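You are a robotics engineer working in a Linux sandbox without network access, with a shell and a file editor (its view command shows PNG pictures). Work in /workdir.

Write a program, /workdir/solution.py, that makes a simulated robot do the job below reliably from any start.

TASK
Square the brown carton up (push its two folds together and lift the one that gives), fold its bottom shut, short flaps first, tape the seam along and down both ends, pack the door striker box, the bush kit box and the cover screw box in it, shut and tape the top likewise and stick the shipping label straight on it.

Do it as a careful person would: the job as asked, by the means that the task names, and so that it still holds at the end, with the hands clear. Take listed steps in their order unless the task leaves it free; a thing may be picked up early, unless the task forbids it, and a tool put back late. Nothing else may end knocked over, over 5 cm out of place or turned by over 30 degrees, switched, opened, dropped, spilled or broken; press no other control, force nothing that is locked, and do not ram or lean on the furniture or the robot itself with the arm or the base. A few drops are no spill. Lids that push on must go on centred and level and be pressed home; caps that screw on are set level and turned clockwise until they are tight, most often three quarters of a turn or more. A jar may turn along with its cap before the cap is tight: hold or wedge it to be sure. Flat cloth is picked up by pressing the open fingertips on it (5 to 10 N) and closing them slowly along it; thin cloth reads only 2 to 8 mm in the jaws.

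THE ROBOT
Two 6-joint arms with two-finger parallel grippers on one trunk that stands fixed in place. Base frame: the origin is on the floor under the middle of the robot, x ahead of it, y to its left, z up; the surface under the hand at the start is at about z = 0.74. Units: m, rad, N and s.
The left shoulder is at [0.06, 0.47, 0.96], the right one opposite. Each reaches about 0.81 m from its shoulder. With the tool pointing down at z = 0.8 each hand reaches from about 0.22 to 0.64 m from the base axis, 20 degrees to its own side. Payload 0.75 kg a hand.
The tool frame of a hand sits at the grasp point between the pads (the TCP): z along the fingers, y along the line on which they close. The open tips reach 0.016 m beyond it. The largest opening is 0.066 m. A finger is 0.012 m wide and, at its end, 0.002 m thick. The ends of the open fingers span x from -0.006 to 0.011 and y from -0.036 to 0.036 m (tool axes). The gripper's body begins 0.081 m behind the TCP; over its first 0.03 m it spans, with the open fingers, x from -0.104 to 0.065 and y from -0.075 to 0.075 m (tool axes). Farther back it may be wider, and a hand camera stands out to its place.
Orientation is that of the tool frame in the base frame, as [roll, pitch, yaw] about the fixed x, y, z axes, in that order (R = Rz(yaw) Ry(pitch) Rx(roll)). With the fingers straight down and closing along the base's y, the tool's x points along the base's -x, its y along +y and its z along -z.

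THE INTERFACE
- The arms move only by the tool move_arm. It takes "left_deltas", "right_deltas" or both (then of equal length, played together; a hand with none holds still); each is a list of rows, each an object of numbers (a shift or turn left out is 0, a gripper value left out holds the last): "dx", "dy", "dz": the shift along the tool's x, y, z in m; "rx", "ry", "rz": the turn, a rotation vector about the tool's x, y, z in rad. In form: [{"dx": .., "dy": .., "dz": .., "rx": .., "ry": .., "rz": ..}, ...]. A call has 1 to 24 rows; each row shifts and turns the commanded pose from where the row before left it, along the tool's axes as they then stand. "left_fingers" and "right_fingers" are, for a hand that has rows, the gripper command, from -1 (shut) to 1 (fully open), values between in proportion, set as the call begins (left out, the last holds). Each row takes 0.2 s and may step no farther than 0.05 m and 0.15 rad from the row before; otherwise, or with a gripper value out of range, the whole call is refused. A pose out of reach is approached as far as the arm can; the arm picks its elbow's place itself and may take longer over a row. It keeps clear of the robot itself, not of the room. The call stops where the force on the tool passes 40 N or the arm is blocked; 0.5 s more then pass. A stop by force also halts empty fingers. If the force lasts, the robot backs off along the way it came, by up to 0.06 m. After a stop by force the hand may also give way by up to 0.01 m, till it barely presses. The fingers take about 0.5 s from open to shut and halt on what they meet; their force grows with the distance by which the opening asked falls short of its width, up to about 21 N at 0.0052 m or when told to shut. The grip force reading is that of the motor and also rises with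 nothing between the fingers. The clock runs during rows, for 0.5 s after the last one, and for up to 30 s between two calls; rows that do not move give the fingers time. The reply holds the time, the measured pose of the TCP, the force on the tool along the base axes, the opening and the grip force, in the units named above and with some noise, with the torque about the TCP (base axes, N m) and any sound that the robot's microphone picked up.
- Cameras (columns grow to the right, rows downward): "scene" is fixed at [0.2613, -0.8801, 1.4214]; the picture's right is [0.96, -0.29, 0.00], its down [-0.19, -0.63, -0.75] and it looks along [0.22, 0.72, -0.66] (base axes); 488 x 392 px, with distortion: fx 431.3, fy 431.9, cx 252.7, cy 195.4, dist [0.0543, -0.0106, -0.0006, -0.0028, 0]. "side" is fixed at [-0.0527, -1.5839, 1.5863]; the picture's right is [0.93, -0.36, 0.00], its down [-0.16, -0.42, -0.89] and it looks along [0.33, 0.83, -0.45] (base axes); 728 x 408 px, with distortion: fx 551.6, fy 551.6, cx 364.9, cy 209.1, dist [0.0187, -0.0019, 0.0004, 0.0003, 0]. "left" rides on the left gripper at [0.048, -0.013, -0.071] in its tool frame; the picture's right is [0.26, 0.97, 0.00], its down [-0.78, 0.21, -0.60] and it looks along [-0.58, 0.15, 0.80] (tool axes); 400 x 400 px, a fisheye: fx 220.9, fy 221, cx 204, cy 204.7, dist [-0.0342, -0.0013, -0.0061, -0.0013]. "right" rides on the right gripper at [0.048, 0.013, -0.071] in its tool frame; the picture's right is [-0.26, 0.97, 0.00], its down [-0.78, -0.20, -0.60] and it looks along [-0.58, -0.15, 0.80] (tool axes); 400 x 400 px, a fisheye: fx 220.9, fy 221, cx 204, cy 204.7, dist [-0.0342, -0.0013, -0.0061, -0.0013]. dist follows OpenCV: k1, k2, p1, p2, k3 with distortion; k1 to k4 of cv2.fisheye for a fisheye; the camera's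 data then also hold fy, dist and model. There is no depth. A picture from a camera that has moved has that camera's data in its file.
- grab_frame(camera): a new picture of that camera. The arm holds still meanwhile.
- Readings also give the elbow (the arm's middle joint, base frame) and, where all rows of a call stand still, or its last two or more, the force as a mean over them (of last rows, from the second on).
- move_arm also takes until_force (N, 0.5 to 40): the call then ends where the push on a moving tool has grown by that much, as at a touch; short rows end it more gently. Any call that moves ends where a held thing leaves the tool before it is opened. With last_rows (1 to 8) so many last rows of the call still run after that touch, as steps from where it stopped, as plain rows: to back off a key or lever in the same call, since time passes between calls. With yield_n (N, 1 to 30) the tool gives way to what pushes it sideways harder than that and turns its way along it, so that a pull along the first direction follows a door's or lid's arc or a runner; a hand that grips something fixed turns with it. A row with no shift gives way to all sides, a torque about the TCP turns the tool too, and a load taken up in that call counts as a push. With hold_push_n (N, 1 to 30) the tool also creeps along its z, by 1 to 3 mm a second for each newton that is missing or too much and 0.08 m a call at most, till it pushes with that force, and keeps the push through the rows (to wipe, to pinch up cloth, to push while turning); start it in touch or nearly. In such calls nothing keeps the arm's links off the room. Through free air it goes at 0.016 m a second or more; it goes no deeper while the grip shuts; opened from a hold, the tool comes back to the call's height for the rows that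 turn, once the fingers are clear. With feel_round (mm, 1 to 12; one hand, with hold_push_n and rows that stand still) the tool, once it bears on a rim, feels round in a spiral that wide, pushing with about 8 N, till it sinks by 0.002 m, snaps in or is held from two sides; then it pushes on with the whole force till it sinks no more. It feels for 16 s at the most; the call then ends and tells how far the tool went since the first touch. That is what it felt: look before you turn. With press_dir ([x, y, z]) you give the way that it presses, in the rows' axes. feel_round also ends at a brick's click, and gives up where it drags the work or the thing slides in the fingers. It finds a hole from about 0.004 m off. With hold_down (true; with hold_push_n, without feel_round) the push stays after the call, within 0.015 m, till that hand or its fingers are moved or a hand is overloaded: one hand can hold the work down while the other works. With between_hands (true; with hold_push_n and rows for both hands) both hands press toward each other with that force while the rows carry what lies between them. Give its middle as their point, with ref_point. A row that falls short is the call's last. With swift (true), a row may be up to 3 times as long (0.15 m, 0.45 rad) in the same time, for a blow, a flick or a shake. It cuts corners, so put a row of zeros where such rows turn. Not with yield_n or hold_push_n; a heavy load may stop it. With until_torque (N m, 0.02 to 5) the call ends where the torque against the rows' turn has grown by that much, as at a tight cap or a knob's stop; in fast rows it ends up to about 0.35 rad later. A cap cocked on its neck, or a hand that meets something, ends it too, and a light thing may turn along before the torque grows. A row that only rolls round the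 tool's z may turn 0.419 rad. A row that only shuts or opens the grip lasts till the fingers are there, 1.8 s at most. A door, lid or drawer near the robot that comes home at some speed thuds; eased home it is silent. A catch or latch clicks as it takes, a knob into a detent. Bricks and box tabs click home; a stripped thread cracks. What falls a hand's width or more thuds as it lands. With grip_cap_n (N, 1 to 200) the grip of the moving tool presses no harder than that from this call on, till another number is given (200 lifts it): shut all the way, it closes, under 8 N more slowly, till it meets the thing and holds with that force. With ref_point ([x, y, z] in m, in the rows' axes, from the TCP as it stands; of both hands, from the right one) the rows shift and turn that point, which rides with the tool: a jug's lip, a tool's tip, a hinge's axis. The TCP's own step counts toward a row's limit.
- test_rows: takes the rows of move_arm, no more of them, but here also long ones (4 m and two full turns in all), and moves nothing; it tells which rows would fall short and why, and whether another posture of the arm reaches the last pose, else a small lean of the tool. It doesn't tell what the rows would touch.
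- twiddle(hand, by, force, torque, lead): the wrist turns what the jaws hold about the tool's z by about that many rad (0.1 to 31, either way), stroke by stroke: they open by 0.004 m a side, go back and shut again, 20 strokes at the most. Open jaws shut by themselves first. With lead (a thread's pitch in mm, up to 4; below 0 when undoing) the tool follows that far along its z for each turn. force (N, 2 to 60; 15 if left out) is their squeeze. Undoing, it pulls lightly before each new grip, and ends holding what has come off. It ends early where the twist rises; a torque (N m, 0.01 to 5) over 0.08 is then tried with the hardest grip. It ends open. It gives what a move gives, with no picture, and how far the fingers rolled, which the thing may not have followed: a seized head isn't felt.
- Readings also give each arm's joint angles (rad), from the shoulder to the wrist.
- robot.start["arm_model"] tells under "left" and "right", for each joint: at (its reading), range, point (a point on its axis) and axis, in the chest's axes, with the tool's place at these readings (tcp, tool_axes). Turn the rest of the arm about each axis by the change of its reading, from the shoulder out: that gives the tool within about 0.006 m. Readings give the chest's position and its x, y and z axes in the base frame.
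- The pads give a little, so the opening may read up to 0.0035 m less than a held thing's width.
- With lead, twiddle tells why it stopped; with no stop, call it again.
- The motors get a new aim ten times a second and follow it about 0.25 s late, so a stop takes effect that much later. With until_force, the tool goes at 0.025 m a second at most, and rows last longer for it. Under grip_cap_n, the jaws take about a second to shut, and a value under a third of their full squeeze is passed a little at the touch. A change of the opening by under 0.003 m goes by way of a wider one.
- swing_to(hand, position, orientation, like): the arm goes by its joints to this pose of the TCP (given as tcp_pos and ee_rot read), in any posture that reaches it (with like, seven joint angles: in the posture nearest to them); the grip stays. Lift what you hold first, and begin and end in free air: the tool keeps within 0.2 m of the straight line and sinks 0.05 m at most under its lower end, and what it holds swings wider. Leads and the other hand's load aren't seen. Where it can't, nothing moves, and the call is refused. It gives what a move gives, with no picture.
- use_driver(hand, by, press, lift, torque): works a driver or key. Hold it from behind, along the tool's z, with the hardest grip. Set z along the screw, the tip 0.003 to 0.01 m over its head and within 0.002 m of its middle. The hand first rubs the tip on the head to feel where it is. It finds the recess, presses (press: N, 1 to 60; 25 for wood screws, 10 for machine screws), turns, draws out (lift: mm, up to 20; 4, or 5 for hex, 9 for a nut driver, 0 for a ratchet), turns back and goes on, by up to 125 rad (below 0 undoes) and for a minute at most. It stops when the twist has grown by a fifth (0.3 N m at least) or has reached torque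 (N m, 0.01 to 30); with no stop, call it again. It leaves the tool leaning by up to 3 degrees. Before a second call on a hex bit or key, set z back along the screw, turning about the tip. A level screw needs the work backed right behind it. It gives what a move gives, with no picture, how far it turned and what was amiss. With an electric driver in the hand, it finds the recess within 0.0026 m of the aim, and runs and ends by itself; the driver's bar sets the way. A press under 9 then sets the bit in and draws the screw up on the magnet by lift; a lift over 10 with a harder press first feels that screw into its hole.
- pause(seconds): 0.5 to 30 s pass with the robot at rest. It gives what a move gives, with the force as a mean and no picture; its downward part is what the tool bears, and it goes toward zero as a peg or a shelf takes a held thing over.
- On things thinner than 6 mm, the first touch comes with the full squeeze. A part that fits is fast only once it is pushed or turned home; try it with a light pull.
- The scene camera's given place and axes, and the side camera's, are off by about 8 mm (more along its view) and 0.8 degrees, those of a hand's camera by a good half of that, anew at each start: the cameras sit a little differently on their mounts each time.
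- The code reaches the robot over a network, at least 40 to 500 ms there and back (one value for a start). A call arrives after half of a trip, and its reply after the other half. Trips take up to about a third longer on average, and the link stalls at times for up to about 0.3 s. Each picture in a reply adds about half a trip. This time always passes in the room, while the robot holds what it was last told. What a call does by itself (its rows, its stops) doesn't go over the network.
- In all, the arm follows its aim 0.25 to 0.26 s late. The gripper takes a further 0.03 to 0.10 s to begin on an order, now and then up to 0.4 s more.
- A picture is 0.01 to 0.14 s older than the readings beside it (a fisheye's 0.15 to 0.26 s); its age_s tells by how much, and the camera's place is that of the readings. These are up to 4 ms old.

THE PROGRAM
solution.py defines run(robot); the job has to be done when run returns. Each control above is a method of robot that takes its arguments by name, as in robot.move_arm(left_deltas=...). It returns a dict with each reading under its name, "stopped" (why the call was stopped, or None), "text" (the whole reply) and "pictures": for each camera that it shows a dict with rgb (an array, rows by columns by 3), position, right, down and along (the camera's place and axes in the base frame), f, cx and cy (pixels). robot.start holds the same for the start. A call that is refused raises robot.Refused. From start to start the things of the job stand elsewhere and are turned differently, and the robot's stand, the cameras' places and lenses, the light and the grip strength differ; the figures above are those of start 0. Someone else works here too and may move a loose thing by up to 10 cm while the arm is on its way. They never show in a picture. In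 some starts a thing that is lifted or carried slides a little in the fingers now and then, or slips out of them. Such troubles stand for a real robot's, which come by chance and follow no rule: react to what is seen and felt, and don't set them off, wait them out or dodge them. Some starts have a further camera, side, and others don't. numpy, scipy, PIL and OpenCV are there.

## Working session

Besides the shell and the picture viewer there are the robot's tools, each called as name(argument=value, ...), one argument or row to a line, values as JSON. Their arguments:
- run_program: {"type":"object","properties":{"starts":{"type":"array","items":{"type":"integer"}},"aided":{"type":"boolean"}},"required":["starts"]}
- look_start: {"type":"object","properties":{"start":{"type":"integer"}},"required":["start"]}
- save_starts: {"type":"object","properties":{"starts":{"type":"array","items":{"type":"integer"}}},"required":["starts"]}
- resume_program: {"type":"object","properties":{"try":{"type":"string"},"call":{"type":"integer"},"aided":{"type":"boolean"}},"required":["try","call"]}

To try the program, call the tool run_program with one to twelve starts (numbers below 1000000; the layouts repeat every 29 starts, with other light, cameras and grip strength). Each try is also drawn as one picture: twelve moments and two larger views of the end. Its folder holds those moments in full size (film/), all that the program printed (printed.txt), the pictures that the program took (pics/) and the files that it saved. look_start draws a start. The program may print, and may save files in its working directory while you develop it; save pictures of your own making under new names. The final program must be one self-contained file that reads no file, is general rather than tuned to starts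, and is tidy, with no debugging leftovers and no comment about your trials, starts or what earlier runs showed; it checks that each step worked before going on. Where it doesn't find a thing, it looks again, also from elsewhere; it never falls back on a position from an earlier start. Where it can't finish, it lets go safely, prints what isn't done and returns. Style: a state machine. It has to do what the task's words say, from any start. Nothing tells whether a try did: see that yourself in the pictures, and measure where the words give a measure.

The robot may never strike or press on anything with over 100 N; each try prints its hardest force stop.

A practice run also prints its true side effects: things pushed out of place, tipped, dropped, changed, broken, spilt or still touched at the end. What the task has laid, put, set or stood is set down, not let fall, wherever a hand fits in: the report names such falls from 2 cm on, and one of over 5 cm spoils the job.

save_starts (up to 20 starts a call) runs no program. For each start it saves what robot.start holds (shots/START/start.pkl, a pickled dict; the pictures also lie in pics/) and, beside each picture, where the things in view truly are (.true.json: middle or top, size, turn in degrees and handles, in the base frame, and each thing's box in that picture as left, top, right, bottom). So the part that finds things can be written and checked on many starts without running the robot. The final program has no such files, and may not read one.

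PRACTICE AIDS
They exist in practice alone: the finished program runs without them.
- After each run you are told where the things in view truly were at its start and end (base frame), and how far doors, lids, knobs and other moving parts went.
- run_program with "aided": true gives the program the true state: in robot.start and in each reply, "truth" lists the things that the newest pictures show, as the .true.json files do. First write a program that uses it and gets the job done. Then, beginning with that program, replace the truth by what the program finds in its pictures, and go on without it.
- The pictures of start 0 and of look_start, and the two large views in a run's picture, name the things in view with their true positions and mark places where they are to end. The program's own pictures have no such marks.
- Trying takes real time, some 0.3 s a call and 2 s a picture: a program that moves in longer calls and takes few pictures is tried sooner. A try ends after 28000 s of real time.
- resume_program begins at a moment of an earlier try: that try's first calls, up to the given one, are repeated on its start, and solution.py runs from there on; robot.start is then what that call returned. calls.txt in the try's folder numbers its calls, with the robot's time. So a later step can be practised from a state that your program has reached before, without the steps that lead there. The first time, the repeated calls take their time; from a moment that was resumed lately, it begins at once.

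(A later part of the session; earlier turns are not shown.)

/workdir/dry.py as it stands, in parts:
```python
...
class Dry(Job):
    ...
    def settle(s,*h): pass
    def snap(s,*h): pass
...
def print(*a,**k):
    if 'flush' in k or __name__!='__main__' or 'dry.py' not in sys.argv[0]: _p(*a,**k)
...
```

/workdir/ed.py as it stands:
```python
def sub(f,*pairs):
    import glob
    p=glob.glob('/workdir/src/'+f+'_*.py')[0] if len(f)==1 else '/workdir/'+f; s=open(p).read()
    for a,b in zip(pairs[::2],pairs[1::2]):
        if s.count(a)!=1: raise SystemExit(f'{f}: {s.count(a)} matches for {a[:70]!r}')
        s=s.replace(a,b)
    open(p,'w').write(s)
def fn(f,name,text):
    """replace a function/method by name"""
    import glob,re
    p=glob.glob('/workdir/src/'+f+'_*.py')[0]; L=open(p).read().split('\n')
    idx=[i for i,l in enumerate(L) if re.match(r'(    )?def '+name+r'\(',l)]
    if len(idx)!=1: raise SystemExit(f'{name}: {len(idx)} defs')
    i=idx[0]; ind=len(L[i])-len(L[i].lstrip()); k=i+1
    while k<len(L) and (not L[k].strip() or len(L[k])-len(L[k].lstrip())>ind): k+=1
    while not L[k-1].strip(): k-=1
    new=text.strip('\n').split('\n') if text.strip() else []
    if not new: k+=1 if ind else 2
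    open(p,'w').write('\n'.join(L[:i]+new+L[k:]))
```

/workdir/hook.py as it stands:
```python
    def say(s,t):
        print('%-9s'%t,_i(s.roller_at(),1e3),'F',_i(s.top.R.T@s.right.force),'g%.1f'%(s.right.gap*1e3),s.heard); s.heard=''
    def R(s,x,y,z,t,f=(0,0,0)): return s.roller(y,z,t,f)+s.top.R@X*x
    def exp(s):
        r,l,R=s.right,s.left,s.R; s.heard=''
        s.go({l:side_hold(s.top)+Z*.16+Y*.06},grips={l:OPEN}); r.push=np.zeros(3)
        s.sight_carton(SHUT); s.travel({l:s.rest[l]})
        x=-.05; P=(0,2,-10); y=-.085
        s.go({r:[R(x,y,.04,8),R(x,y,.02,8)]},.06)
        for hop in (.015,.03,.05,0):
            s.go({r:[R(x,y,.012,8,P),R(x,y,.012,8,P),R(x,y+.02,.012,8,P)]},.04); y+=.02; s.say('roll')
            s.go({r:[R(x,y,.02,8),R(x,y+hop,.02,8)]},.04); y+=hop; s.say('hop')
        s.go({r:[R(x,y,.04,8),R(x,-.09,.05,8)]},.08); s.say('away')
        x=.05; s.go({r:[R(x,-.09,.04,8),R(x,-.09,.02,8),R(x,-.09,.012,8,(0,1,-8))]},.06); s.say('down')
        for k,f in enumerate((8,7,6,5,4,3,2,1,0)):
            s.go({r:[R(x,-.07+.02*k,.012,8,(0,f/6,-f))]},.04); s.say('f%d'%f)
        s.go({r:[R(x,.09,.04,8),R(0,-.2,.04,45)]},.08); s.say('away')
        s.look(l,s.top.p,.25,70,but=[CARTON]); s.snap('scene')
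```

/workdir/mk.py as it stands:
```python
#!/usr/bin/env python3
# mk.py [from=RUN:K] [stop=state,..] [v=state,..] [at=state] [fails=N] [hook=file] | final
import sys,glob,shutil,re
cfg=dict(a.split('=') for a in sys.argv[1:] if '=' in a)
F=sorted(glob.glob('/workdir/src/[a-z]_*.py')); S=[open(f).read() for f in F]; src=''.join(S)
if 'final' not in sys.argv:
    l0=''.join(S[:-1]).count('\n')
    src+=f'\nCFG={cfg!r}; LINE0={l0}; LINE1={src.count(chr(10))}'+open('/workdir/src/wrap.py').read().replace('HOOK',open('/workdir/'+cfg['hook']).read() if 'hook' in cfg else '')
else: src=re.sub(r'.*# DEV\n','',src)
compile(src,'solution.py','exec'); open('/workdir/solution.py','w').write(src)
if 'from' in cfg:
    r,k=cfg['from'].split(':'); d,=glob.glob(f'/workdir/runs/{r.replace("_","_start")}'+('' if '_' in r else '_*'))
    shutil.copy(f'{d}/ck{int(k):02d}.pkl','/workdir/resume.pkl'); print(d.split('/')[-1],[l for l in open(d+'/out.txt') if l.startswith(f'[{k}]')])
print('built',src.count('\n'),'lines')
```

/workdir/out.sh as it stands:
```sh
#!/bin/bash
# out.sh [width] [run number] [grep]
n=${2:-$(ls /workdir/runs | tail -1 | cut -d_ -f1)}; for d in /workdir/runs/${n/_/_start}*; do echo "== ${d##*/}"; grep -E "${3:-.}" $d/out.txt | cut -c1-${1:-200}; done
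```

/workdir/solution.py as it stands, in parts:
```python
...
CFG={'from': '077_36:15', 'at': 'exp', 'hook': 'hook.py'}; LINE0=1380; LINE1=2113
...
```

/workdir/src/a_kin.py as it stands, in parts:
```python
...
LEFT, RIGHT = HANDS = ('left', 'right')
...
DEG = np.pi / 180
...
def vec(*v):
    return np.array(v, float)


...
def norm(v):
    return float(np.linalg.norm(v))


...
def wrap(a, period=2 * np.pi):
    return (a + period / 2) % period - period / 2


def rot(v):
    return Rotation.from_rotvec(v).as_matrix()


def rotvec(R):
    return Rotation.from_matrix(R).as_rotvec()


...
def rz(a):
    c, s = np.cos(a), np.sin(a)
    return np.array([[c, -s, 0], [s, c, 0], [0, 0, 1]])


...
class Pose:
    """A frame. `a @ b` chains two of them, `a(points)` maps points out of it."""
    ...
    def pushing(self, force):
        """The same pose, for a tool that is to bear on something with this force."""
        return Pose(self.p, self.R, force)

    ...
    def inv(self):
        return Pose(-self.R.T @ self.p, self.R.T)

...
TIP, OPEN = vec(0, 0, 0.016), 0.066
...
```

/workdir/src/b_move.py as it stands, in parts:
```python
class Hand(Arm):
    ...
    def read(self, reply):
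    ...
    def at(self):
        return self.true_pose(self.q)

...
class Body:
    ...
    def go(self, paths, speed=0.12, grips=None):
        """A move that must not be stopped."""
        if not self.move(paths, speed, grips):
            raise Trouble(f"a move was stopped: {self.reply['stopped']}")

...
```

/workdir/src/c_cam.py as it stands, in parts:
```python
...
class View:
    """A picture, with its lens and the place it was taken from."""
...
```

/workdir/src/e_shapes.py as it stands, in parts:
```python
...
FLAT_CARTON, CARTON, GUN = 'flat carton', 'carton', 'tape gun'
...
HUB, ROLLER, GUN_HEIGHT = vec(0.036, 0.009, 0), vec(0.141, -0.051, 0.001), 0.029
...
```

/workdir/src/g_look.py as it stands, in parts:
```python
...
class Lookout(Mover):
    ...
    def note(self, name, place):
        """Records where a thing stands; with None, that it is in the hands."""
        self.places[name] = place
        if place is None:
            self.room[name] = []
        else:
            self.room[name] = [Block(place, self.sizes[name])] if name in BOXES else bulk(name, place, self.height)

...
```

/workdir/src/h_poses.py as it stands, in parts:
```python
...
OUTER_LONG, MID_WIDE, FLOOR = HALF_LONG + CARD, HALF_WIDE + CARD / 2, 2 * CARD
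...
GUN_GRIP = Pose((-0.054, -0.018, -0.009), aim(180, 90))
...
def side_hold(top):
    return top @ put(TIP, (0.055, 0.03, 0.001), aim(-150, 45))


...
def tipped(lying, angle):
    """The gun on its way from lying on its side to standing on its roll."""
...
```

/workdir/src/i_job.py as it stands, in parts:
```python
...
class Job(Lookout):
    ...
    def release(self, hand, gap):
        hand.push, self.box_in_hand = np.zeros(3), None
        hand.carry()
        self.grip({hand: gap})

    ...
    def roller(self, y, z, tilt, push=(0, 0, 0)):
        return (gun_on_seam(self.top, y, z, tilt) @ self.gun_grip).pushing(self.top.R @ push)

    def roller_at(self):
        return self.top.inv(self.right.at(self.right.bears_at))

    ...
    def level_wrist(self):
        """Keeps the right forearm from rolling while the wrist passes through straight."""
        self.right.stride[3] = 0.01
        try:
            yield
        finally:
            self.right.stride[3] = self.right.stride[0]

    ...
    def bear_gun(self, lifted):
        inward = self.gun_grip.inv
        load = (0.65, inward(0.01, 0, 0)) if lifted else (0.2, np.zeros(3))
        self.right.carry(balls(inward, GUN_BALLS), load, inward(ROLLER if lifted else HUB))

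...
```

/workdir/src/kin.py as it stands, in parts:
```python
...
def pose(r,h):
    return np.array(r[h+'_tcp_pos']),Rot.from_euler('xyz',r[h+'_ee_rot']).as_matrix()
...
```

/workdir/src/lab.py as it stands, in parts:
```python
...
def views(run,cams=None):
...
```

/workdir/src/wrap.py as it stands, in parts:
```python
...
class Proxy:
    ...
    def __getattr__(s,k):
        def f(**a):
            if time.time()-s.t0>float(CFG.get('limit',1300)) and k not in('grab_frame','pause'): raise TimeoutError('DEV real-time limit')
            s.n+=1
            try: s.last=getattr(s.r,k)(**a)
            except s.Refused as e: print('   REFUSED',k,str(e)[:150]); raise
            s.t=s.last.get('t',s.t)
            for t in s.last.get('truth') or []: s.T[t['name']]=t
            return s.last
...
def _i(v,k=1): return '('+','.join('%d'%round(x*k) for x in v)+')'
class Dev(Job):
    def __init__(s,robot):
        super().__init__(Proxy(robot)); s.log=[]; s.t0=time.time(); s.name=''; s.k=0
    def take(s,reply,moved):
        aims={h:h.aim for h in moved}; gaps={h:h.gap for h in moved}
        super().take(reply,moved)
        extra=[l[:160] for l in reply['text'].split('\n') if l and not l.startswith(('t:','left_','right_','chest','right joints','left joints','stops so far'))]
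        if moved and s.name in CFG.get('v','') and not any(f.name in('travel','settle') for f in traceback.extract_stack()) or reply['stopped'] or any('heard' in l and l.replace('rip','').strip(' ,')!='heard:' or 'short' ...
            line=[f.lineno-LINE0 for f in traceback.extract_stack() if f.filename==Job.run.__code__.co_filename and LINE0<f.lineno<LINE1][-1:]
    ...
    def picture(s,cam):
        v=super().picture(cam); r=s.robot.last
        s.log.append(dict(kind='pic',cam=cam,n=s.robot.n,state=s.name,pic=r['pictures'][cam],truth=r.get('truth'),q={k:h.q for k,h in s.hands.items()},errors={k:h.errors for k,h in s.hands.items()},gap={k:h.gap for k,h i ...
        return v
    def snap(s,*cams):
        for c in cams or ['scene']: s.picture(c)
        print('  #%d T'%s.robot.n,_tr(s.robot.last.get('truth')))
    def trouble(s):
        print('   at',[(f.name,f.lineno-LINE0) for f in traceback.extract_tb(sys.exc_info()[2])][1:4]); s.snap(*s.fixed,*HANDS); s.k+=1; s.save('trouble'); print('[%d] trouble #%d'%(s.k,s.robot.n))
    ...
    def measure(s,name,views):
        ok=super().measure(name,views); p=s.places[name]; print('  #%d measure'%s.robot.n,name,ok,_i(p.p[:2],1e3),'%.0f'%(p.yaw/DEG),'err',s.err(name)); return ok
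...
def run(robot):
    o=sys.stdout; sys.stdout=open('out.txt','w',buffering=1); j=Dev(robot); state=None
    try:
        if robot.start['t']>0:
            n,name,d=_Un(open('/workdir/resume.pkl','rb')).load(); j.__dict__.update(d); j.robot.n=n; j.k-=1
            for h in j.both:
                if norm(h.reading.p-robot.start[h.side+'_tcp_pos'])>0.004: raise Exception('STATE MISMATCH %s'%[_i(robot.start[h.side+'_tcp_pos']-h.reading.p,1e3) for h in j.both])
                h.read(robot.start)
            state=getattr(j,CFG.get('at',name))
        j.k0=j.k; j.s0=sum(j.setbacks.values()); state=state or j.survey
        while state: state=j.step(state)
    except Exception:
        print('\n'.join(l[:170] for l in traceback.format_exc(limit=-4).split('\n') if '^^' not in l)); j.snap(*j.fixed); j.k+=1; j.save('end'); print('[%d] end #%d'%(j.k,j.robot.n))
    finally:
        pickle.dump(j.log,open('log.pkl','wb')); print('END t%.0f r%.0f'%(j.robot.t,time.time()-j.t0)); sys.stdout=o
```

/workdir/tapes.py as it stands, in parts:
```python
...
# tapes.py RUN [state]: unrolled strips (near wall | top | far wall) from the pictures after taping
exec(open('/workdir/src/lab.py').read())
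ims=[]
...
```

```bash
cd /workdir && grep -c REFUSED runs/077_start36/out.txt; grep -E '^ *(24[5-9]|27[0-5])\b' runs/077_start36/calls.txt | cut -c1-80; python3 - <<'E'
from ed import *
sub('src/wrap.py',"except s.Refused as e: print('   REFUSED',k,str(e)[:150]); raise","except s.Refused as e: s.n-=1; k=='swing_to' or print('   REFUSED',k,str(e)[:150]); raise")
E
```

```text
2
245 417.0 s move_arm
246 418.0 s move_arm
247 422.2 s move_arm
248 426.5 s move_arm
249 427.7 s move_arm
270 465.6 s grab_frame
271 471.0 s move_arm
272 474.4 s move_arm
273 476.0 s move_arm
274 480.8 s move_arm
275 485.1 s move_arm
```

```bash
cd /workdir && python3 - <<'E'
from ed import *
sub('src/wrap.py',"            s.n+=1\n","            s.n+=1\n            if int(CFG.get('skip',0)): CFG['skip']=int(CFG['skip'])-1; return s.start\n",
"if norm(h.reading.p-robot","if 'skip' not in CFG and norm(h.reading.p-robot")
sub('hook.py',"        r,l,R=s.right,s.left,s.R; s.heard=''\n","""        r,l,R=s.right,s.left,s.R; s.heard=''; s.again()
""","    def exp(s):","""    def again(s):
        right, lying, grip = s.right, s.tipping_place, s.gun_grip
        s.go({right: [tipped(lying, 90) @ grip + Z * 0.03, tipped(lying, 90) @ grip]}, 0.08); s.bear_gun(False)
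        with s.level_wrist():
            s.go({right: [tipped(lying, a) @ grip for a in range(80, -1, -10)]}, 0.08)
            s.grip({right:.03}); s.settle(right); s.grip({right:0})
            s.go({right: [tipped(lying, a) @ grip for a in range(10, 91, 10)]}, 0.08)
        s.bear_gun(True); s.go({right: [right.aim + Z * 0.03,s.roller(-.2,.04,45)]}, 0.08)
    def exp(s):""")
E
./mk.py from=077_36:15 at=exp hook=hook.py skip=2
```

```text
077_start36 ['[15] put_gun_back #275 t476 r543\n']
built 2228 lines
```

resume_program(
  try="077_start36",
  call=275,
  aided=true,
)

```text
start 36: the program ran to its end; ended at 551 s after 38 calls; force stops 0; side effects: sp gun is still touched; picture: runs/079_start36/film.png
truly, at the start (base frame, m): brown carton middle [0.511, -0.05, 0.742], turned -91.0 degrees; door striker box middle [0.326, 0.18, 0.761], turned 179.0 degrees; brown carton inside top [0.467, -0.049, 0.818], turned -91.0 degrees; bush kit box middle [0.449, 0.121, 0.758], turned 2.0 degrees; cover screw box middle [0.612, 0.145, 0.755], turned -166.0 degrees; shipping label middle [0.541, 0.253, 0.815], turned -77.0 degrees; label feeder middle [0.573, 0.261, 0.777], turned -77.0 degrees; brown carton front bottom flap middle [0.423, -0.048, 0.742], turned to 0.0 degrees (shut 90.0, open 0.0); brown carton left bottom flap middle [0.427, -0.013, 0.748], turned to 0.0 degrees (shut 90.0, open 0.0); brown carton back bottom flap middle [0.42, -0.198, 0.751], turned to 0.0 degrees (shut 90.0, open 0.0); brown carton right bottom flap middle [0.423, -0.233, 0.744], turned to -0.0 degrees (shut 90.0, open 0.0); brown carton left wall middle [0.512, -0.015, 0.748], turned to 2.0 degrees (shut 90.0, open 0.0); brown carton back wall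 middle [0.508, -0.2, 0.751], turned to 178.0 degrees (shut 90.0, open 0.0); brown carton right wall middle [0.508, -0.235, 0.744], turned to 2.0 degrees (shut 90.0, open 0.0)
truly, at the end (base frame, m): brown carton middle [0.327, -0.166, 0.866], turned -55.0 degrees; door striker box middle [0.292, 0.264, 0.761], turned 90.0 degrees; brown carton inside top [0.39, -0.122, 0.911], turned -55.0 degrees; bush kit box middle [0.392, 0.304, 0.758], turned -90.0 degrees; cover screw box middle [0.468, 0.359, 0.755], turned 78.0 degrees; shipping label middle [0.541, 0.253, 0.815], turned -77.0 degrees; red tape gun middle [0.538, -0.366, 1.005], turned 122.0 degrees; brown carton left bottom flap middle [0.348, -0.065, 0.913], turned to 89.7 degrees (shut 90.0, open 0.0); brown carton back bottom flap middle [0.425, -0.105, 0.917], turned to 90.0 degrees (shut 90.0, open 0.0); brown carton front bottom flap middle [0.358, -0.145, 0.917], turned to 90.0 degrees (shut 90.0, open 0.0); brown carton left wall middle [0.328, -0.033, 0.866], turned to 87.8 degrees (shut 90.0, open 0.0); brown carton back wall middle [0.456, -0.083, 0.866], turned to 92.2 degrees (shut 90.0, open 0.0); brown carton right bottom flap middle [0.435, -0.184, 0.913], turned to 89.7 degrees (shut 90.0, open 0.0); brown carton right wall middle [0.456, -0.216, 0.866], turned to 87.8 degrees (shut 90.0, open 0.0); brown carton left top flap middle [0.328, -0.033, 0.782], turned to 0.0 degrees (shut 90.0, open 0.0); brown carton front top flap middle [0.327, -0.166, 0.778], turned to 0.9 degrees (shut 90.0, open 0.0)
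truly, parts that move: brown carton front bottom flap turns from 90 (shut) to 0 (open) degrees: 0 at the start, 0 to 90.2 on the way, 90 at the end; brown carton left bottom flap turns from 90 (shut) to 0 (open) degrees: 0 at the start, 0 to 89.9 on the way, 89.7 at the end; brown carton back bottom flap turns from 90 (shut) to 0 (open) degrees: 0 at the start, 0 to 90.2 on the way, 90 at the end; brown carton right bottom flap turns from 90 (shut) to 0 (open) degrees: -0 at the start, -0 to 89.9 on the way, 89.7 at the end; brown carton left wall turns from 90 (shut) to 0 (open) degrees: 2 at the start, 2 to 87.8 on the way, 87.8 at the end; brown carton back wall turns from 90 (shut) to 0 (open) degrees: 178 at the start, 92.2 to 178 on the way, 92.2 at the end; brown carton right wall turns from 90 (shut) to 0 (open) degrees: 2 at the start, 2 to 87.8 on the way, 87.8 at the end; brown carton back top flap turns from 90 (shut) to 0 (open) degrees: 0 at the start, 0 to 0.6 on the way, 0.6 at the end
```

```bash
cd /workdir && ./out.sh; ./pv.py 079 2 1.6 exp:left
```

```text
== 079_start36
[15] exp #275 t484 r0
  #288 carton True (376,-91) 31.8 op92 (91,90,91,90) | T yaw-58 tilt90 bbf=90.2 fbf=90.2 in[0.37,-0.086,0.911] lbf=89.9 lw=87.8 rbf=89.9 rw=87.8
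roll      (-54,-63,7) F (-3,-2,5) g22.8 
hop       (-55,-53,9) F (-3,-2,-2) g22.5 
roll      (-53,-29,8) F (-2,-3,4) g22.5 
hop       (-53,-7,9) F (-4,-3,-2) g22.5 
roll      (-51,18,7) F (-3,-3,6) g22.8 
hop       (-54,60,10) F (-4,-4,-2) g22.5 
roll      (-54,89,7) F (-2,-2,5) g22.8 
hop       (-56,82,7) F (0,0,-7) g19.8 
away      (-57,-90,39) F (5,0,-4) g19.5 
down      (50,-89,14) F (2,1,7) g21.6 
f8        (48,-68,13) F (-3,-2,6) g21.6 
f7        (50,-50,13) F (-4,-2,5) g21.6 
f6        (48,-31,13) F (-4,-2,5) g21.6 
f5        (50,-12,13) F (-4,-3,5) g21.6 
f4        (49,6,13) F (-3,-3,3) g21.6 
f3        (49,25,13) F (-4,-3,4) g21.6 
f2        (49,44,13) F (-4,-4,4) g21.6 
f1        (48,65,12) F (-3,-2,2) g21.6 
f0        (44,84,4) F (-3,-2,-1) g19.5 
away      (-9,-196,30) F (-5,4,-4) g19.5 
  #315 T yaw-55 tilt90 bbf=90 fbf=90 in[0.39,-0.122,0.911] lbf=89.7 lw=87.8 rbf=89.7 rw=87.8
END t550 r61
```

View /workdir/v/m.png

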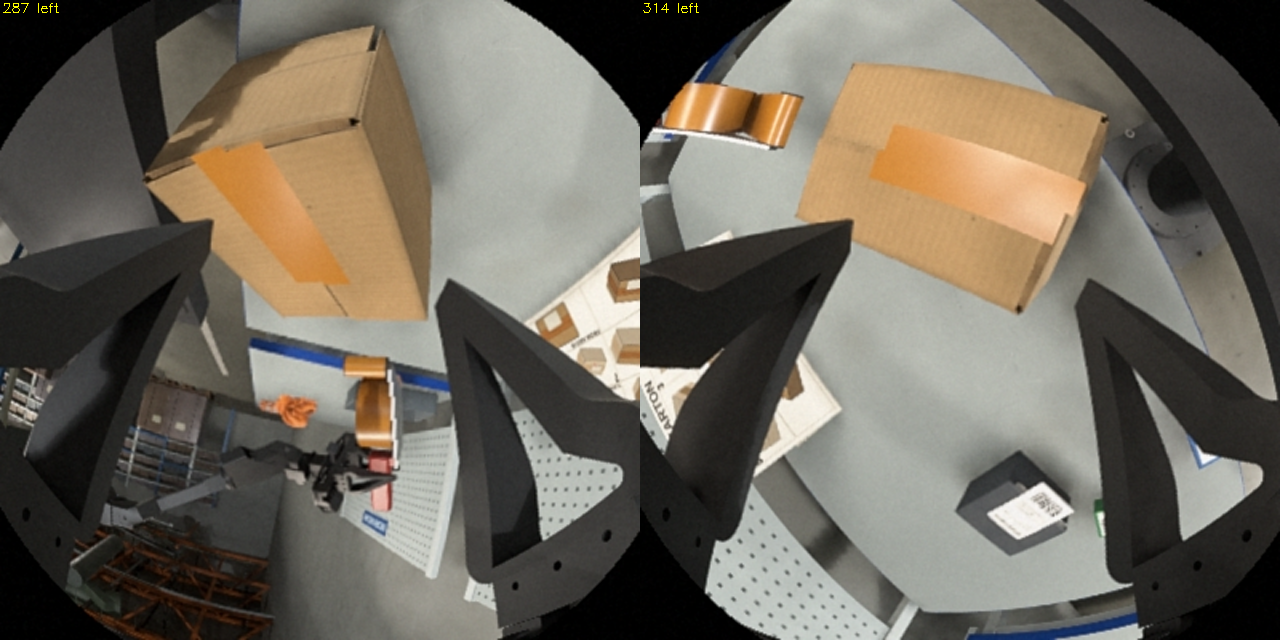

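```bash
cd /workdir && python3 - <<'E'
s=open('hook.py').read(); s=s[:s.index('    def exp(s):')]+'''    def exp(s):
        r,l,R=s.right,s.left,s.R; s.heard=''; s.again()
        s.go({l:side_hold(s.top).pushing(-14*Z)},.05); P=(0,2,-10); t=10
        def away():
            s.go({r:[R(0,.09,.04,t),R(0,-.09,.05,t)]},.1); s.say('  away')
        s.go({r:R(0,-.09,.05,t)},.08)
        for hop in (.012,.02,.03,.045):
            y=-.09; s.go({r:[R(0,y,.02,t),R(0,y,.012,t,P),R(0,y,.012,t,P),R(0,y+.02,.012,t,P)]},.04); y+=.02; s.say('roll')
            s.go({r:[R(0,y,.035,t),R(0,y+hop,.035,t)]},.05); y+=hop; s.say('hop')
            s.go({r:[R(0,y,.02,t),R(0,y,.012,t,(0,0,-10))]},.04); s.say('land')
            s.go({r:R(0,.09,.012,t,P)},.04); s.say('on'); away()
        for f in (5,3,1,-1):
            s.go({r:[R(0,-.09,.02,t),R(0,-.09,.012,t,(0,f/5,-f))]},.04); s.say('land%d'%f)
            s.go({r:R(0,.09,.012,t,(0,f/5,-f))},.04); s.say('on'); away()
        s.snap('scene')
'''
open('hook.py','w').write(s)
E
./mk.py from=077_36:15 at=exp hook=hook.py skip=2
```

```text
077_start36 ['[15] put_gun_back #275 t476 r543\n']
built 2228 lines
```

resume_program(
  try="077_start36",
  call=275,
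  aided=true,
)

```text
start 36: the program ran to its end; ended at 592 s after 41 calls; force stops 0; side effects: sp carton back bottom is still touched; sp gun is still touched; picture: runs/080_start36/film.png
truly, at the start (base frame, m): brown carton middle [0.511, -0.05, 0.742], turned -91.0 degrees; door striker box middle [0.326, 0.18, 0.761], turned 179.0 degrees; brown carton inside top [0.467, -0.049, 0.818], turned -91.0 degrees; bush kit box middle [0.449, 0.121, 0.758], turned 2.0 degrees; cover screw box middle [0.612, 0.145, 0.755], turned -166.0 degrees; shipping label middle [0.541, 0.253, 0.815], turned -77.0 degrees; label feeder middle [0.573, 0.261, 0.777], turned -77.0 degrees; brown carton front bottom flap middle [0.423, -0.048, 0.742], turned to 0.0 degrees (shut 90.0, open 0.0); brown carton left bottom flap middle [0.427, -0.013, 0.748], turned to 0.0 degrees (shut 90.0, open 0.0); brown carton back bottom flap middle [0.42, -0.198, 0.751], turned to 0.0 degrees (shut 90.0, open 0.0); brown carton right bottom flap middle [0.423, -0.233, 0.744], turned to -0.0 degrees (shut 90.0, open 0.0); brown carton left wall middle [0.512, -0.015, 0.748], turned to 2.0 degrees (shut 90.0, open 0.0); brown carton back wall middle [0.508, -0.2, 0.751], turned to 178.0 degrees (shut 90.0, open 0.0); brown carton right wall middle [0.508, -0.235, 0.744], turned to 2.0 degrees (shut 90.0, open 0.0)
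truly, at the end (base frame, m): brown carton middle [0.306, -0.129, 0.866], turned -58.0 degrees; door striker box middle [0.292, 0.264, 0.761], turned 90.0 degrees; brown carton inside top [0.371, -0.088, 0.911], turned -58.0 degrees; bush kit box middle [0.392, 0.304, 0.758], turned -90.0 degrees; cover screw box middle [0.468, 0.359, 0.755], turned 78.0 degrees; shipping label middle [0.541, 0.253, 0.815], turned -77.0 degrees; brown carton back bottom flap middle [0.406, -0.072, 0.917], turned to 90.3 degrees (shut 90.0, open 0.0); brown carton back wall middle [0.439, -0.052, 0.866], turned to 92.3 degrees (shut 90.0, open 0.0); brown carton left bottom flap middle [0.332, -0.028, 0.913], turned to 90.0 degrees (shut 90.0, open 0.0); red tape gun middle [0.456, -0.232, 1.08], turned 129.0 degrees; brown carton front bottom flap middle [0.338, -0.108, 0.917], turned to 90.2 degrees (shut 90.0, open 0.0); brown carton left wall middle [0.313, 0.005, 0.866], turned to 87.7 degrees (shut 90.0, open 0.0); brown carton right bottom flap middle [0.413, -0.152, 0.913], turned to 90.0 degrees (shut 90.0, open 0.0); brown carton back top flap middle [0.439, -0.052, 0.778], turned to -0.4 degrees (shut 90.0, open 0.0); brown carton right wall middle [0.432, -0.185, 0.866], turned to 87.7 degrees (shut 90.0, open 0.0); brown carton front top flap middle [0.306, -0.128, 0.778], turned to 1.1 degrees (shut 90.0, open 0.0)
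truly, parts that move: brown carton front bottom flap turns from 90 (shut) to 0 (open) degrees: 0 at the start, 0 to 90.2 on the way, 90.2 at the end; brown carton left bottom flap turns from 90 (shut) to 0 (open) degrees: 0 at the start, 0 to 90 on the way, 90 at the end; brown carton back bottom flap turns from 90 (shut) to 0 (open) degrees: 0 at the start, 0 to 90.3 on the way, 90.3 at the end; brown carton right bottom flap turns from 90 (shut) to 0 (open) degrees: -0 at the start, -0 to 90 on the way, 90 at the end; brown carton left wall turns from 90 (shut) to 0 (open) degrees: 2 at the start, 2 to 87.8 on the way, 87.7 at the end; brown carton back wall turns from 90 (shut) to 0 (open) degrees: 178 at the start, 92.2 to 178 on the way, 92.3 at the end; brown carton right wall turns from 90 (shut) to 0 (open) degrees: 2 at the start, 2 to 87.8 on the way, 87.7 at the end; brown carton back top flap turns from 90 (shut) to 0 (open) degrees: 0 at the start, -0.4 to 0 on the way, -0.4 at the end
```

```bash
cd /workdir && ./out.sh
```

```text
== 080_start36
[15] exp #275 t484 r0
roll      (-2,-66,10) F (0,-3,7) g21.9  rip
hop       (-6,-62,23) F (-5,-2,-6) g19.8 
land      (-1,-59,11) F (3,0,9) g21.9  rip
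  #289 L722 r(372,-68,1117)e(-7,1,-17)F(-3,-3,0)g22.5 heard: rip, rip, rip, snap
on        (-12,94,-4) F (-4,-1,0) g22.5  rip, rip, rip, snap
  away    (-6,-90,38) F (3,1,-4) g19.5 
roll      (-4,-67,6) F (-2,-2,6) g22.5  rip
hop       (-6,-53,22) F (-5,-1,-3) g19.8 
land      (-1,-47,10) F (1,-3,9) g21.9  rip
  #294 L722 r(372,-68,1117)e(-7,0,-17)F(-3,-4,0)g22.2 heard: rip, rip, rip, snap
on        (-12,94,-4) F (-4,-2,0) g22.2  rip, rip, rip, snap
  #295 L722 r(467,-221,1155)e(0,-3,-12)F(5,4,-5)g19.5 heard: rip, snap
  away    (-5,-92,38) F (6,0,-5) g19.5  rip, snap
roll      (-3,-65,6) F (-1,-3,6) g22.5  rip, rip
hop       (-5,-44,23) F (-4,-2,-4) g19.8  rip
land      (0,-40,11) F (1,-1,9) g21.6  rip
  #299 L722 r(372,-68,1117)e(-8,2,-17)F(-1,0,0)g22.2 heard: rip, rip, snap
on        (-13,96,-4) F (-1,0,0) g22.2  rip, rip, snap
  away    (-5,-90,38) F (5,1,-5) g19.5 
roll      (-2,-67,10) F (0,-3,8) g21.6  rip, rip
hop       (-7,-30,22) F (-4,-1,-3) g19.5 
land      (1,-27,11) F (2,-2,9) g21.3  rip
  #304 L722 r(372,-68,1117)e(-7,3,-18)F(-1,1,1)g21.9 heard: rip, rip, snap
on        (-11,97,-5) F (-1,1,1) g21.9  rip, rip, snap
  #305 L722 r(467,-221,1155)e(-2,-2,-12)F(4,3,-3)g19.2 heard: rip, snap
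  away    (-6,-91,38) F (5,0,-3) g19.2  rip, snap
land5     (2,-88,18) F (2,0,8) g19.8  rip
on        (3,83,15) F (-2,-4,6) g20.4  rip, rip, rip, rip
  #308 L722 r(467,-221,1155)e(-1,-2,-13)F(2,2,-6)g19.2 heard: snap
  away    (-6,-89,38) F (3,0,-6) g19.2  snap
land3     (3,-89,20) F (1,-1,9) g19.5  rip
on        (4,83,18) F (-2,-3,5) g19.5  rip, rip, rip
  #311 L722 r(467,-221,1155)e(0,-1,-13)F(4,3,-5)g18.9 heard: snap
  away    (-4,-89,38) F (6,1,-5) g18.9  snap
land1     (4,-89,20) F (2,-1,8) g19.2  rip
on        (5,82,19) F (-3,-4,5) g19.5  rip, rip, rip
  #314 L722 r(467,-221,1155)e(0,-1,-13)F(4,2,-4)g18.9 heard: snap
  away    (-4,-91,37) F (4,0,-4) g18.9  snap
land-1    (5,-90,20) F (1,0,7) g19.2  rip
on        (7,82,20) F (-3,-4,4) g19.2  rip, rip, rip, rip
  #317 L722 r(467,-221,1155)e(0,-2,-10)F(4,3,-4)g18.9 heard: snap
  away    (-4,-92,40) F (5,0,-4) g18.9  snap
  #318 T yaw-58 tilt90 bbf=90.3 fbf=90.2 ftf=1.1 in[0.371,-0.088,0.911] lbf=90 lw=87.7 rbf=90 rw=87.7
END t592 r110
```

```bash
cd /workdir
grep -A34 'tape_seam #' runs/077_start36/out.txt | cut -c1-120;  grep -A22 'tape_seam #' runs/077_start33/out.txt | head -24| cut -c1-120
```

```text
[14] tape_seam #251 t428 r478
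  #252 L503 r(536,-331,993)e(0,-1,0)F(6,-1,-8)g21.6
  #253 L506 r(536,-331,993)e(0,0,0)F(6,-2,-7)g21.9
  #254 L506 r(536,-331,993)e(-1,1,0)F(5,-3,-6)g21.9
  #255 L506 r(536,-331,993)e(-1,2,1)F(7,-4,-5)g21.9 heard: rip
  #256 L511 r(536,-331,1033)e(-2,7,1)F(3,-5,-8)g22.5
  #257 L512 r(524,-312,1081)e(1,-2,-1)F(1,-1,-8)g22.5 heard: rip
  #258 L514 r(476,-236,1115)e(3,-1,0)F(0,-2,4)g21.9
   land [ 0.002  -0.1015  0.0132]
  #259 L518 r(423,-150,1115)e(0,-1,0)F(-2,-4,2)g21.9 heard: snap
   mid [-0.0004  0.0008  0.0128]
  #260 L520 l(335,-25,957)e(1,0,0)F(1,1,-2)g66.0
  #261 L521 l(412,-29,951)e(0,1,1)F(-6,5,0)g3.6
  #262 L522 l(412,-29,931)e(-1,1,4)F(0,1,14)g3.6
  #263 L523 r(347,-29,1126)e(1,0,0)F(-1,-4,2)g21.9 heard: rip, rip, rip
   end [0.0004 0.1042 0.0126]
  #264 L525 r(242,139,1050)e(1,-1,-1)F(0,-8,-4)g21.9 heard: rip
  #265 L526 r(231,156,1024)e(2,-1,2)F(0,1,-2)g21.9
   round [ 0.0008  0.127  -0.01  ]
  #268 L530 r(233,154,1024)e(2,0,-5)F(-2,14,-6)g22.2
   far [ 0.0018  0.1224 -0.0129]
  #269 L530 r(233,154,1022)e(13,-3,-2)F(-2,6,-4)g23.1
   far [ 0.0063  0.1141 -0.012 ]
  #270 L530 r(233,154,1004)e(15,-5,2)F(-2,5,-1)g23.1
   far [ 0.0068  0.1125 -0.0271]
  #271 L530 r(233,154,986)e(15,-5,2)F(-1,4,-2)g23.1
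   far [ 0.0069  0.1123 -0.0456]
  #272 T yaw-58 tilt90 bbf=90.3 fbf=90.2 in[0.371,-0.088,0.911] lbf=90 lw=87.9 rbf=90 rw=87.9
  #273 L537 r(576,-395,1073)e(-143,234,43)F(3,5,-5)g21.9 heard: snap
  #274 L537 r(576,-395,1073)e(2,3,-3)F(-6,2,-4)g21.9
  #275 L538 l(412,-29,981)e(2,1,-2)F(1,1,-3)g3.6
early True  rip rip snap rip, rip, rip rip snap
[15] put_gun_back #275 t476 r543
  #288 carton True (376,-91) 31.7 op91 (90,90,90,90) | T yaw-58 tilt90 bbf=90.3 fbf=90.2 ftf=1.2 in[0.372,-0.086,0.911] 
[16] turn_over #288 t499 r564
[13] tape_seam #228 t413 r458
  #229 L503 r(531,-333,994)e(1,1,-2)F(4,1,-8)g21.7
  #230 L506 r(531,-333,994)e(0,1,-2)F(5,-2,-9)g21.7
  #231 L506 r(531,-333,994)e(0,3,-1)F(4,-4,-8)g21.7 heard: rip
  #232 L511 r(531,-333,1034)e(0,5,2)F(2,-4,-7)g21.7 heard: rip
  #233 L512 r(520,-313,1083)e(0,1,-2)F(1,0,-8)g21.7
  #234 L514 r(475,-234,1116)e(-1,2,-2)F(1,-2,4)g21.7 heard: rip
   land [-0.0009 -0.0976  0.0102]
  #235 L518 r(426,-147,1116)e(0,2,-3)F(-2,-3,2)g21.7 heard: rip, rip, rip
   mid [-0.0014  0.0027  0.0094]
  #236 L520 l(340,-21,957)e(-2,0,-2)F(1,0,-2)g65.9
  #237 L521 l(418,-26,951)e(1,0,1)F(-7,7,-1)g3.9
  #238 L522 l(418,-26,931)e(0,0,4)F(5,-4,15)g3.9
  #239 L523 r(355,-22,1127)e(-1,1,-3)F(-2,-6,1)g21.7 heard: rip, rip, rip
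   end [-0.0007  0.1039  0.0093]
  #240 L525 r(256,152,1050)e(-1,-1,0)F(1,-8,-4)g21.7 heard: rip
  #241 L526 r(246,169,1024)e(-1,0,1)F(0,0,-2)g21.7
   round [-0.0004  0.129  -0.0106]
  #242 L530 r(248,166,1024)e(2,-1,-4)F(-1,11,-4)g21.7
   far [-0.0007  0.1232 -0.0145]
  #243 L530 r(248,166,1022)e(9,-5,-5)F(-1,10,-3)g22.6 heard: rip
   far [ 0.0022  0.1166 -0.0166]
  #244 L530 r(248,166,1004)e(11,-5,1)F(-2,4,-1)g22.4
--
```

```bash
cd /workdir && export OMP_NUM_THREADS=1 && python3 - <<'E'
exec(open('/workdir/src/lab.py').read())
H=[]
for s in (29,33,54,36,38,51):
    for v in views('077_%d'%s):
        t=v.truth.get('red tape gun')
        if t and t['tilt']<1: H.append(Pose(t['centre'],rz(t['yaw']*DEG)).inv(t['handles'][0]))
print(np.mean(H,0),np.std(H,0))
from ed import *
sub('src/wrap.py',"    def trouble(s):","""    def true_gun(s):
        t={t['name']:t for t in s.robot.last.get('truth') or []}.get('red tape gun')
        if not t: return None
        g=s.right.at@s.gun_grip.inv; c=vec(*t['centre'])
        def miss(v): R=rot(v)@g.R; return np.r_[(c+R@HANDLE_T-t['handles'][0])/.0005,(np.arccos(np.clip(R[2,2],-1,1))/DEG-t['tilt'])/.4,wrap(np.arctan2(R[1,0],R[0,0])-t['yaw']*DEG)/DEG/.4*np.hypot(*R[:2,0]),v/.1]
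        return Pose(c,rot(least_squares(miss,np.zeros(3)).x)@g.R)
    def say(s,t,pic=True):
        o=''
        if pic:
            View(s.robot.grab_frame(camera=RIGHT)['pictures'][RIGHT]); s.logpic(RIGHT); g=s.true_gun(); i=s.robot.T.get('brown carton inside')
            if g:
                top=Pose((*(i.get('centre') or i['top'])[:2],s.top.p[2]),s.top.R); e=(s.right.at@s.gun_grip.inv).inv@g
                o='true'+_i(top.inv(g(ROLLER)),1e3)+' rot'+_i(rotvec(e.R)/DEG)
        print('   %-7s'%t,_i(s.roller_at(),1e3),o,'F'+_i(s.top.R.T@s.right.force),'g%.1f'%(s.right.gap*1e3),s.heard[s.said:]); s.said=len(s.heard)
    said=0
    def trouble(s):""",
"""        v=super().picture(cam); r=s.robot.last
        s.log""","""        v=super().picture(cam); s.logpic(cam,v.pose); return v
    def logpic(s,cam,pose=None):
        r=s.robot.last; pose=pose or s.right.at@s.right.lens
        s.log""","mount=(v.pose.p,v.pose.R)))\n        return v\n","mount=(pose.p,pose.R)))\n","class Dev(Job):","HANDLE_T=vec(%.4f,%.4f,%.4f)\nclass Dev(Job):"%tuple(np.mean(H,0)))
open('hook.py','w').write('''    def again(s):
        right, lying, grip = s.right, s.tipping_place, s.gun_grip
        s.go({right: [tipped(lying, 90) @ grip + Z * 0.03, tipped(lying, 90) @ grip]}, 0.08); s.bear_gun(False)
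        with s.level_wrist(): s.go({right: [tipped(lying, a) @ grip for a in range(80, -1, -10)]}, 0.08)
        s.snap(); s.release(right,.05); s.go({right:right.aim+Z*.09},grips={right:OPEN}); s.note(GUN,lying-Z*GUN_HEIGHT); s.measure(GUN,[s.picture(RIGHT)])
        home=s.places[GUN]+Z*GUN_HEIGHT; s.go({right:[home@GUN_GRIP+Z*.06,home@GUN_GRIP]},.08,{right:.05}); s.settle(right); s.grip({right:0})
        s.gun_grip=grip=GUN_GRIP + (home.inv(right.at.p) - GUN_GRIP.p) * (1, 0, 1); s.room[GUN]=[]; s.bear_gun(False); s.say('grasp'); s.go({right:lying@grip},.05)
        with s.level_wrist(): s.go({right: [tipped(lying, a) @ grip for a in range(10, 91, 10)]}, 0.08)
        s.bear_gun(True); s.go({right: [right.aim + Z * 0.03,s.roller(-.19,-.04,45)]}, 0.08); s.say('up')
    def exp(s):
        r,l,R=s.right,s.left,s.roller; s.heard=''; s.again(); w=OUTER_LONG+.0115
        s.go({l:side_hold(s.top).pushing(-14*Z)},.05); P=(0,1,-8); t=0
        for ze in (-.02,-.006,.004,.014):
            print('near',ze); s.go({r:[R(-.15,-.04,45),R(-w,-.04,45)]},.07); s.go({r:[R(-w,-.04,45,(0,f,0)) for f in (4,8,8)]}); s.say('push')
            s.go({r:R(-w,ze,45,(0,8,1))},.03); s.say('up')
            s.go({r:[R(-w-.006,ze,45),R(-w-.006,.026,35),R(-.11,.028,t),R(-.098,.022,t),R(-.098,.012,t,P)]},.05); s.say('land')
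            s.go({r:R(-.01,.012,t,P)},.04); s.say('on',0); s.go({r:[R(-.01,.05,t),R(-.15,.07,30),R(-.17,0,45)]},.1); s.say('away',0)
        s.go({r:R(-.15,.06,20)})
        for ye,zl in ((.088,-.008),(.1,-.008),(.112,-.008),(.1,-.025)):
            print('far',ye,zl); s.go({r:[R(.05,.05,t),R(.05,.022,t)]},.1); s.go({r:[R(.05,.012,t,P),R(ye,.012,t,P)]},.04); s.say('end')
            s.go({r:[R(ye,.028,-5),R(ye+.005,.028,-64),R(w+.004,.026,-64),R(w+.004,zl,-64)]},.06); s.settle(r); s.say('round')
            s.go({r:[R(w,zl,-64,(0,-f,0)) for f in (4,8,8)]}); s.say('push'); s.go({r:R(w,-.05,-64,(0,-8,0))},.03); s.say('down')
            s.go({r:[R(.15,-.04,-50),R(.16,.06,-15),R(.05,.07,t)]},.1); s.say('away',0)
''')
E
./mk.py from=077_36:15 at=exp hook=hook.py skip=2
```

```text
[-0.09341128 -0.01702076  0.        ] [0.00023244 0.00020159 0.        ]
077_start36 ['[15] put_gun_back #275 t476 r543\n']
built 2242 lines
```

resume_program(
  try="077_start36",
  call=275,
  aided=true,
)

```text
start 36: the program ran to its end; ended at 660 s after 104 calls; force stops 0; side effects: sp carton back bottom is still touched; sp gun is still touched; picture: runs/081_start36/film.png
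truly, at the start (base frame, m): brown carton middle [0.511, -0.05, 0.742], turned -91.0 degrees; door striker box middle [0.326, 0.18, 0.761], turned 179.0 degrees; brown carton inside top [0.467, -0.049, 0.818], turned -91.0 degrees; bush kit box middle [0.449, 0.121, 0.758], turned 2.0 degrees; cover screw box middle [0.612, 0.145, 0.755], turned -166.0 degrees; shipping label middle [0.541, 0.253, 0.815], turned -77.0 degrees; label feeder middle [0.573, 0.261, 0.777], turned -77.0 degrees; brown carton front bottom flap middle [0.423, -0.048, 0.742], turned to 0.0 degrees (shut 90.0, open 0.0); brown carton left bottom flap middle [0.427, -0.013, 0.748], turned to 0.0 degrees (shut 90.0, open 0.0); brown carton back bottom flap middle [0.42, -0.198, 0.751], turned to 0.0 degrees (shut 90.0, open 0.0); brown carton right bottom flap middle [0.423, -0.233, 0.744], turned to -0.0 degrees (shut 90.0, open 0.0); brown carton left wall middle [0.512, -0.015, 0.748], turned to 2.0 degrees (shut 90.0, open 0.0); brown carton back wall middle [0.508, -0.2, 0.751], turned to 178.0 degrees (shut 90.0, open 0.0); brown carton right wall middle [0.508, -0.235, 0.744], turned to 2.0 degrees (shut 90.0, open 0.0)
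truly, at the end (base frame, m): brown carton middle [0.307, -0.13, 0.866], turned -58.0 degrees; door striker box middle [0.292, 0.264, 0.761], turned 90.0 degrees; brown carton inside top [0.372, -0.089, 0.911], turned -58.0 degrees; shipping label middle [0.541, 0.253, 0.815], turned -77.0 degrees; brown carton back bottom flap middle [0.408, -0.074, 0.917], turned to 90.0 degrees (shut 90.0, open 0.0); red tape gun middle [0.381, -0.088, 1.129], turned 46.0 degrees; brown carton back wall middle [0.44, -0.054, 0.866], turned to 92.4 degrees (shut 90.0, open 0.0); brown carton left bottom flap middle [0.333, -0.03, 0.913], turned to 89.7 degrees (shut 90.0, open 0.0); brown carton front bottom flap middle [0.339, -0.11, 0.917], turned to 89.9 degrees (shut 90.0, open 0.0); brown carton left wall middle [0.314, 0.003, 0.866], turned to 87.6 degrees (shut 90.0, open 0.0); brown carton right bottom flap middle [0.414, -0.154, 0.913], turned to 89.7 degrees (shut 90.0, open 0.0); brown carton back top flap middle [0.44, -0.053, 0.778], turned to -0.2 degrees (shut 90.0, open 0.0); brown carton right wall middle [0.433, -0.187, 0.866], turned to 87.6 degrees (shut 90.0, open 0.0); brown carton front top flap middle [0.307, -0.13, 0.778], turned to 1.0 degrees (shut 90.0, open 0.0); brown carton right top flap middle [0.433, -0.187, 0.782], turned to 0.0 degrees (shut 90.0, open 0.0); label feeder middle [0.573, 0.261, 0.777], turned -77.0 degrees
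truly, parts that move: brown carton front bottom flap turns from 90 (shut) to 0 (open) degrees: 0 at the start, 0 to 90.2 on the way, 89.9 at the end; brown carton left bottom flap turns from 90 (shut) to 0 (open) degrees: 0 at the start, 0 to 89.9 on the way, 89.7 at the end; brown carton back bottom flap turns from 90 (shut) to 0 (open) degrees: 0 at the start, 0 to 90.2 on the way, 90 at the end; brown carton right bottom flap turns from 90 (shut) to 0 (open) degrees: -0 at the start, -0 to 89.9 on the way, 89.7 at the end; brown carton left wall turns from 90 (shut) to 0 (open) degrees: 2 at the start, 2 to 87.8 on the way, 87.6 at the end; brown carton back wall turns from 90 (shut) to 0 (open) degrees: 178 at the start, 92.2 to 178 on the way, 92.4 at the end; brown carton right wall turns from 90 (shut) to 0 (open) degrees: 2 at the start, 2 to 87.8 on the way, 87.6 at the end; brown carton back top flap turns from 90 (shut) to 0 (open) degrees: 0 at the start, -0.4 to 0 on the way, -0.2 at the end
```

```bash
cd /workdir && ./out.sh | grep -v ' L7'
```

```text
== 081_start36
[15] exp #275 t484 r0
  #278 T yaw-58 tilt90 bbf=90.2 fbf=90.2 ftf=1.2 in[0.37,-0.086,0.911] lbf=89.9 lw=87.8 rbf=89.9 rw=87.8
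  #282 measure tape gun True (570,-547) 78 err (0,-4)-0.6
   grasp   (-57,-455,-150) true(61,-426,-149) rot(0,0,0) F(7,-6,0) g19.5 
   up      (-5,-190,-38) true(-2,-196,-38) rot(-1,0,1) F(1,-2,-8) g19.5 
near -0.02
   push    (-2,-125,-37) true(2,-130,-39) rot(0,0,1) F(4,-7,-8) g19.8  rip
   up      (-4,-122,-19) true(0,-129,-25) rot(-1,0,3) F(-1,-3,-9) g20.1 
   land    (-1,-101,13) true(4,-106,12) rot(-2,1,1) F(0,-1,4) g19.5  rip
   on      (-1,-16,13)  F(-4,-3,2) g19.5  rip, rip
   away    (-2,-170,3)  F(-1,2,-2) g19.5  snap
near -0.006
   push    (-1,-126,-38) true(5,-128,-38) rot(-1,1,1) F(2,-6,-6) g19.5  rip
   up      (-2,-123,-5) true(4,-129,-10) rot(-1,1,2) F(0,-5,-9) g20.1  rip
   land    (0,-104,13) true(5,-109,12) rot(-1,1,1) F(1,-1,4) g19.5  rip
   on      (1,-16,13)  F(-4,-3,1) g19.5  rip, rip
   away    (-2,-172,4)  F(-1,1,-3) g19.5  snap
near 0.004
   push    (-2,-126,-37) true(2,-129,-38) rot(-3,0,1) F(2,-6,-8) g19.5  rip
   up      (-2,-117,10) true(2,-124,5) rot(-2,0,2) F(0,-3,-8) g19.8  rip
   land    (1,-102,13) true(4,-109,12) rot(-3,0,1) F(1,-2,4) g19.5  rip
   on      (0,-17,12)  F(-3,-4,1) g19.5  rip, rip
   away    (0,-171,3)  F(-1,1,-3) g19.5  snap
near 0.014
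   push    (0,-125,-37) true(2,-130,-41) rot(-5,0,2) F(3,-7,-8) g19.5  rip
   up      (-4,-110,18) true(-2,-118,11) rot(-5,0,3) F(0,0,-9) g19.8  rip
   land    (1,-102,12) true(4,-107,12) rot(-3,1,1) F(0,-3,4) g19.5  rip
   on      (1,-19,12)  F(-2,-2,1) g19.5  rip, rip
   away    (0,-171,3)  F(-1,2,-1) g19.5  snap
far 0.088 -0.008
   end     (2,79,12) true(6,75,12) rot(-3,1,0) F(-4,-4,1) g19.5  rip, rip
   round   (-1,128,-11) true(1,125,-10) rot(-4,1,0) F(-5,-6,-4) g19.5  rip
   push    (8,117,-9) true(-3,123,-15) rot(0,-4,-2) F(5,10,-7) g20.1 
   down    (10,117,-47) true(-2,122,-54) rot(0,-4,-3) F(0,4,-2) g20.1  rip
   away    (7,48,75)  F(6,4,-3) g19.5  snap
far 0.1 -0.008
   end     (6,97,12) true(10,96,13) rot(-5,1,0) F(-4,-4,0) g19.5  rip, rip
   round   (1,129,-9) true(6,129,-11) rot(-4,2,-1) F(-2,-2,-2) g19.5 
   push    (4,118,-14) true(-5,124,-21) rot(-1,-3,-3) F(5,10,-6) g19.8  rip
   down    (4,118,-51) true(-6,125,-58) rot(-1,-3,-3) F(-1,5,-1) g19.8 
   away    (5,51,69)  F(5,4,-3) g19.5  snap
far 0.112 -0.008
   end     (-2,118,5) true(-4,119,5) rot(-6,0,-1) F(-3,-1,-5) g19.5  rip, rip
   round   (0,129,-9) true(0,129,-10) rot(-4,1,0) F(1,1,-2) g19.5 
   push    (4,119,-14) true(-6,123,-20) rot(-1,-3,-2) F(4,10,-7) g19.8  rip
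   down    (4,119,-50) true(-6,124,-55) rot(0,-3,-2) F(1,6,-2) g19.8 
   away    (4,50,68)  F(5,4,-3) g19.5  snap
far 0.1 -0.025
   end     (4,101,12) true(2,100,12) rot(-3,0,0) F(-3,-4,2) g19.5  rip, rip
   round   (-2,130,-26) true(-4,130,-28) rot(-3,0,0) F(0,-1,-3) g19.5  rip
   push    (1,118,-29) true(-8,123,-35) rot(-1,-3,-2) F(5,11,-7) g19.8  rip
   down    (3,118,-48) true(-9,123,-54) rot(1,-4,-2) F(1,5,-2) g20.1  rip
   away    (4,46,69)  F(6,4,-3) g19.5  snap
END t660 r209
```

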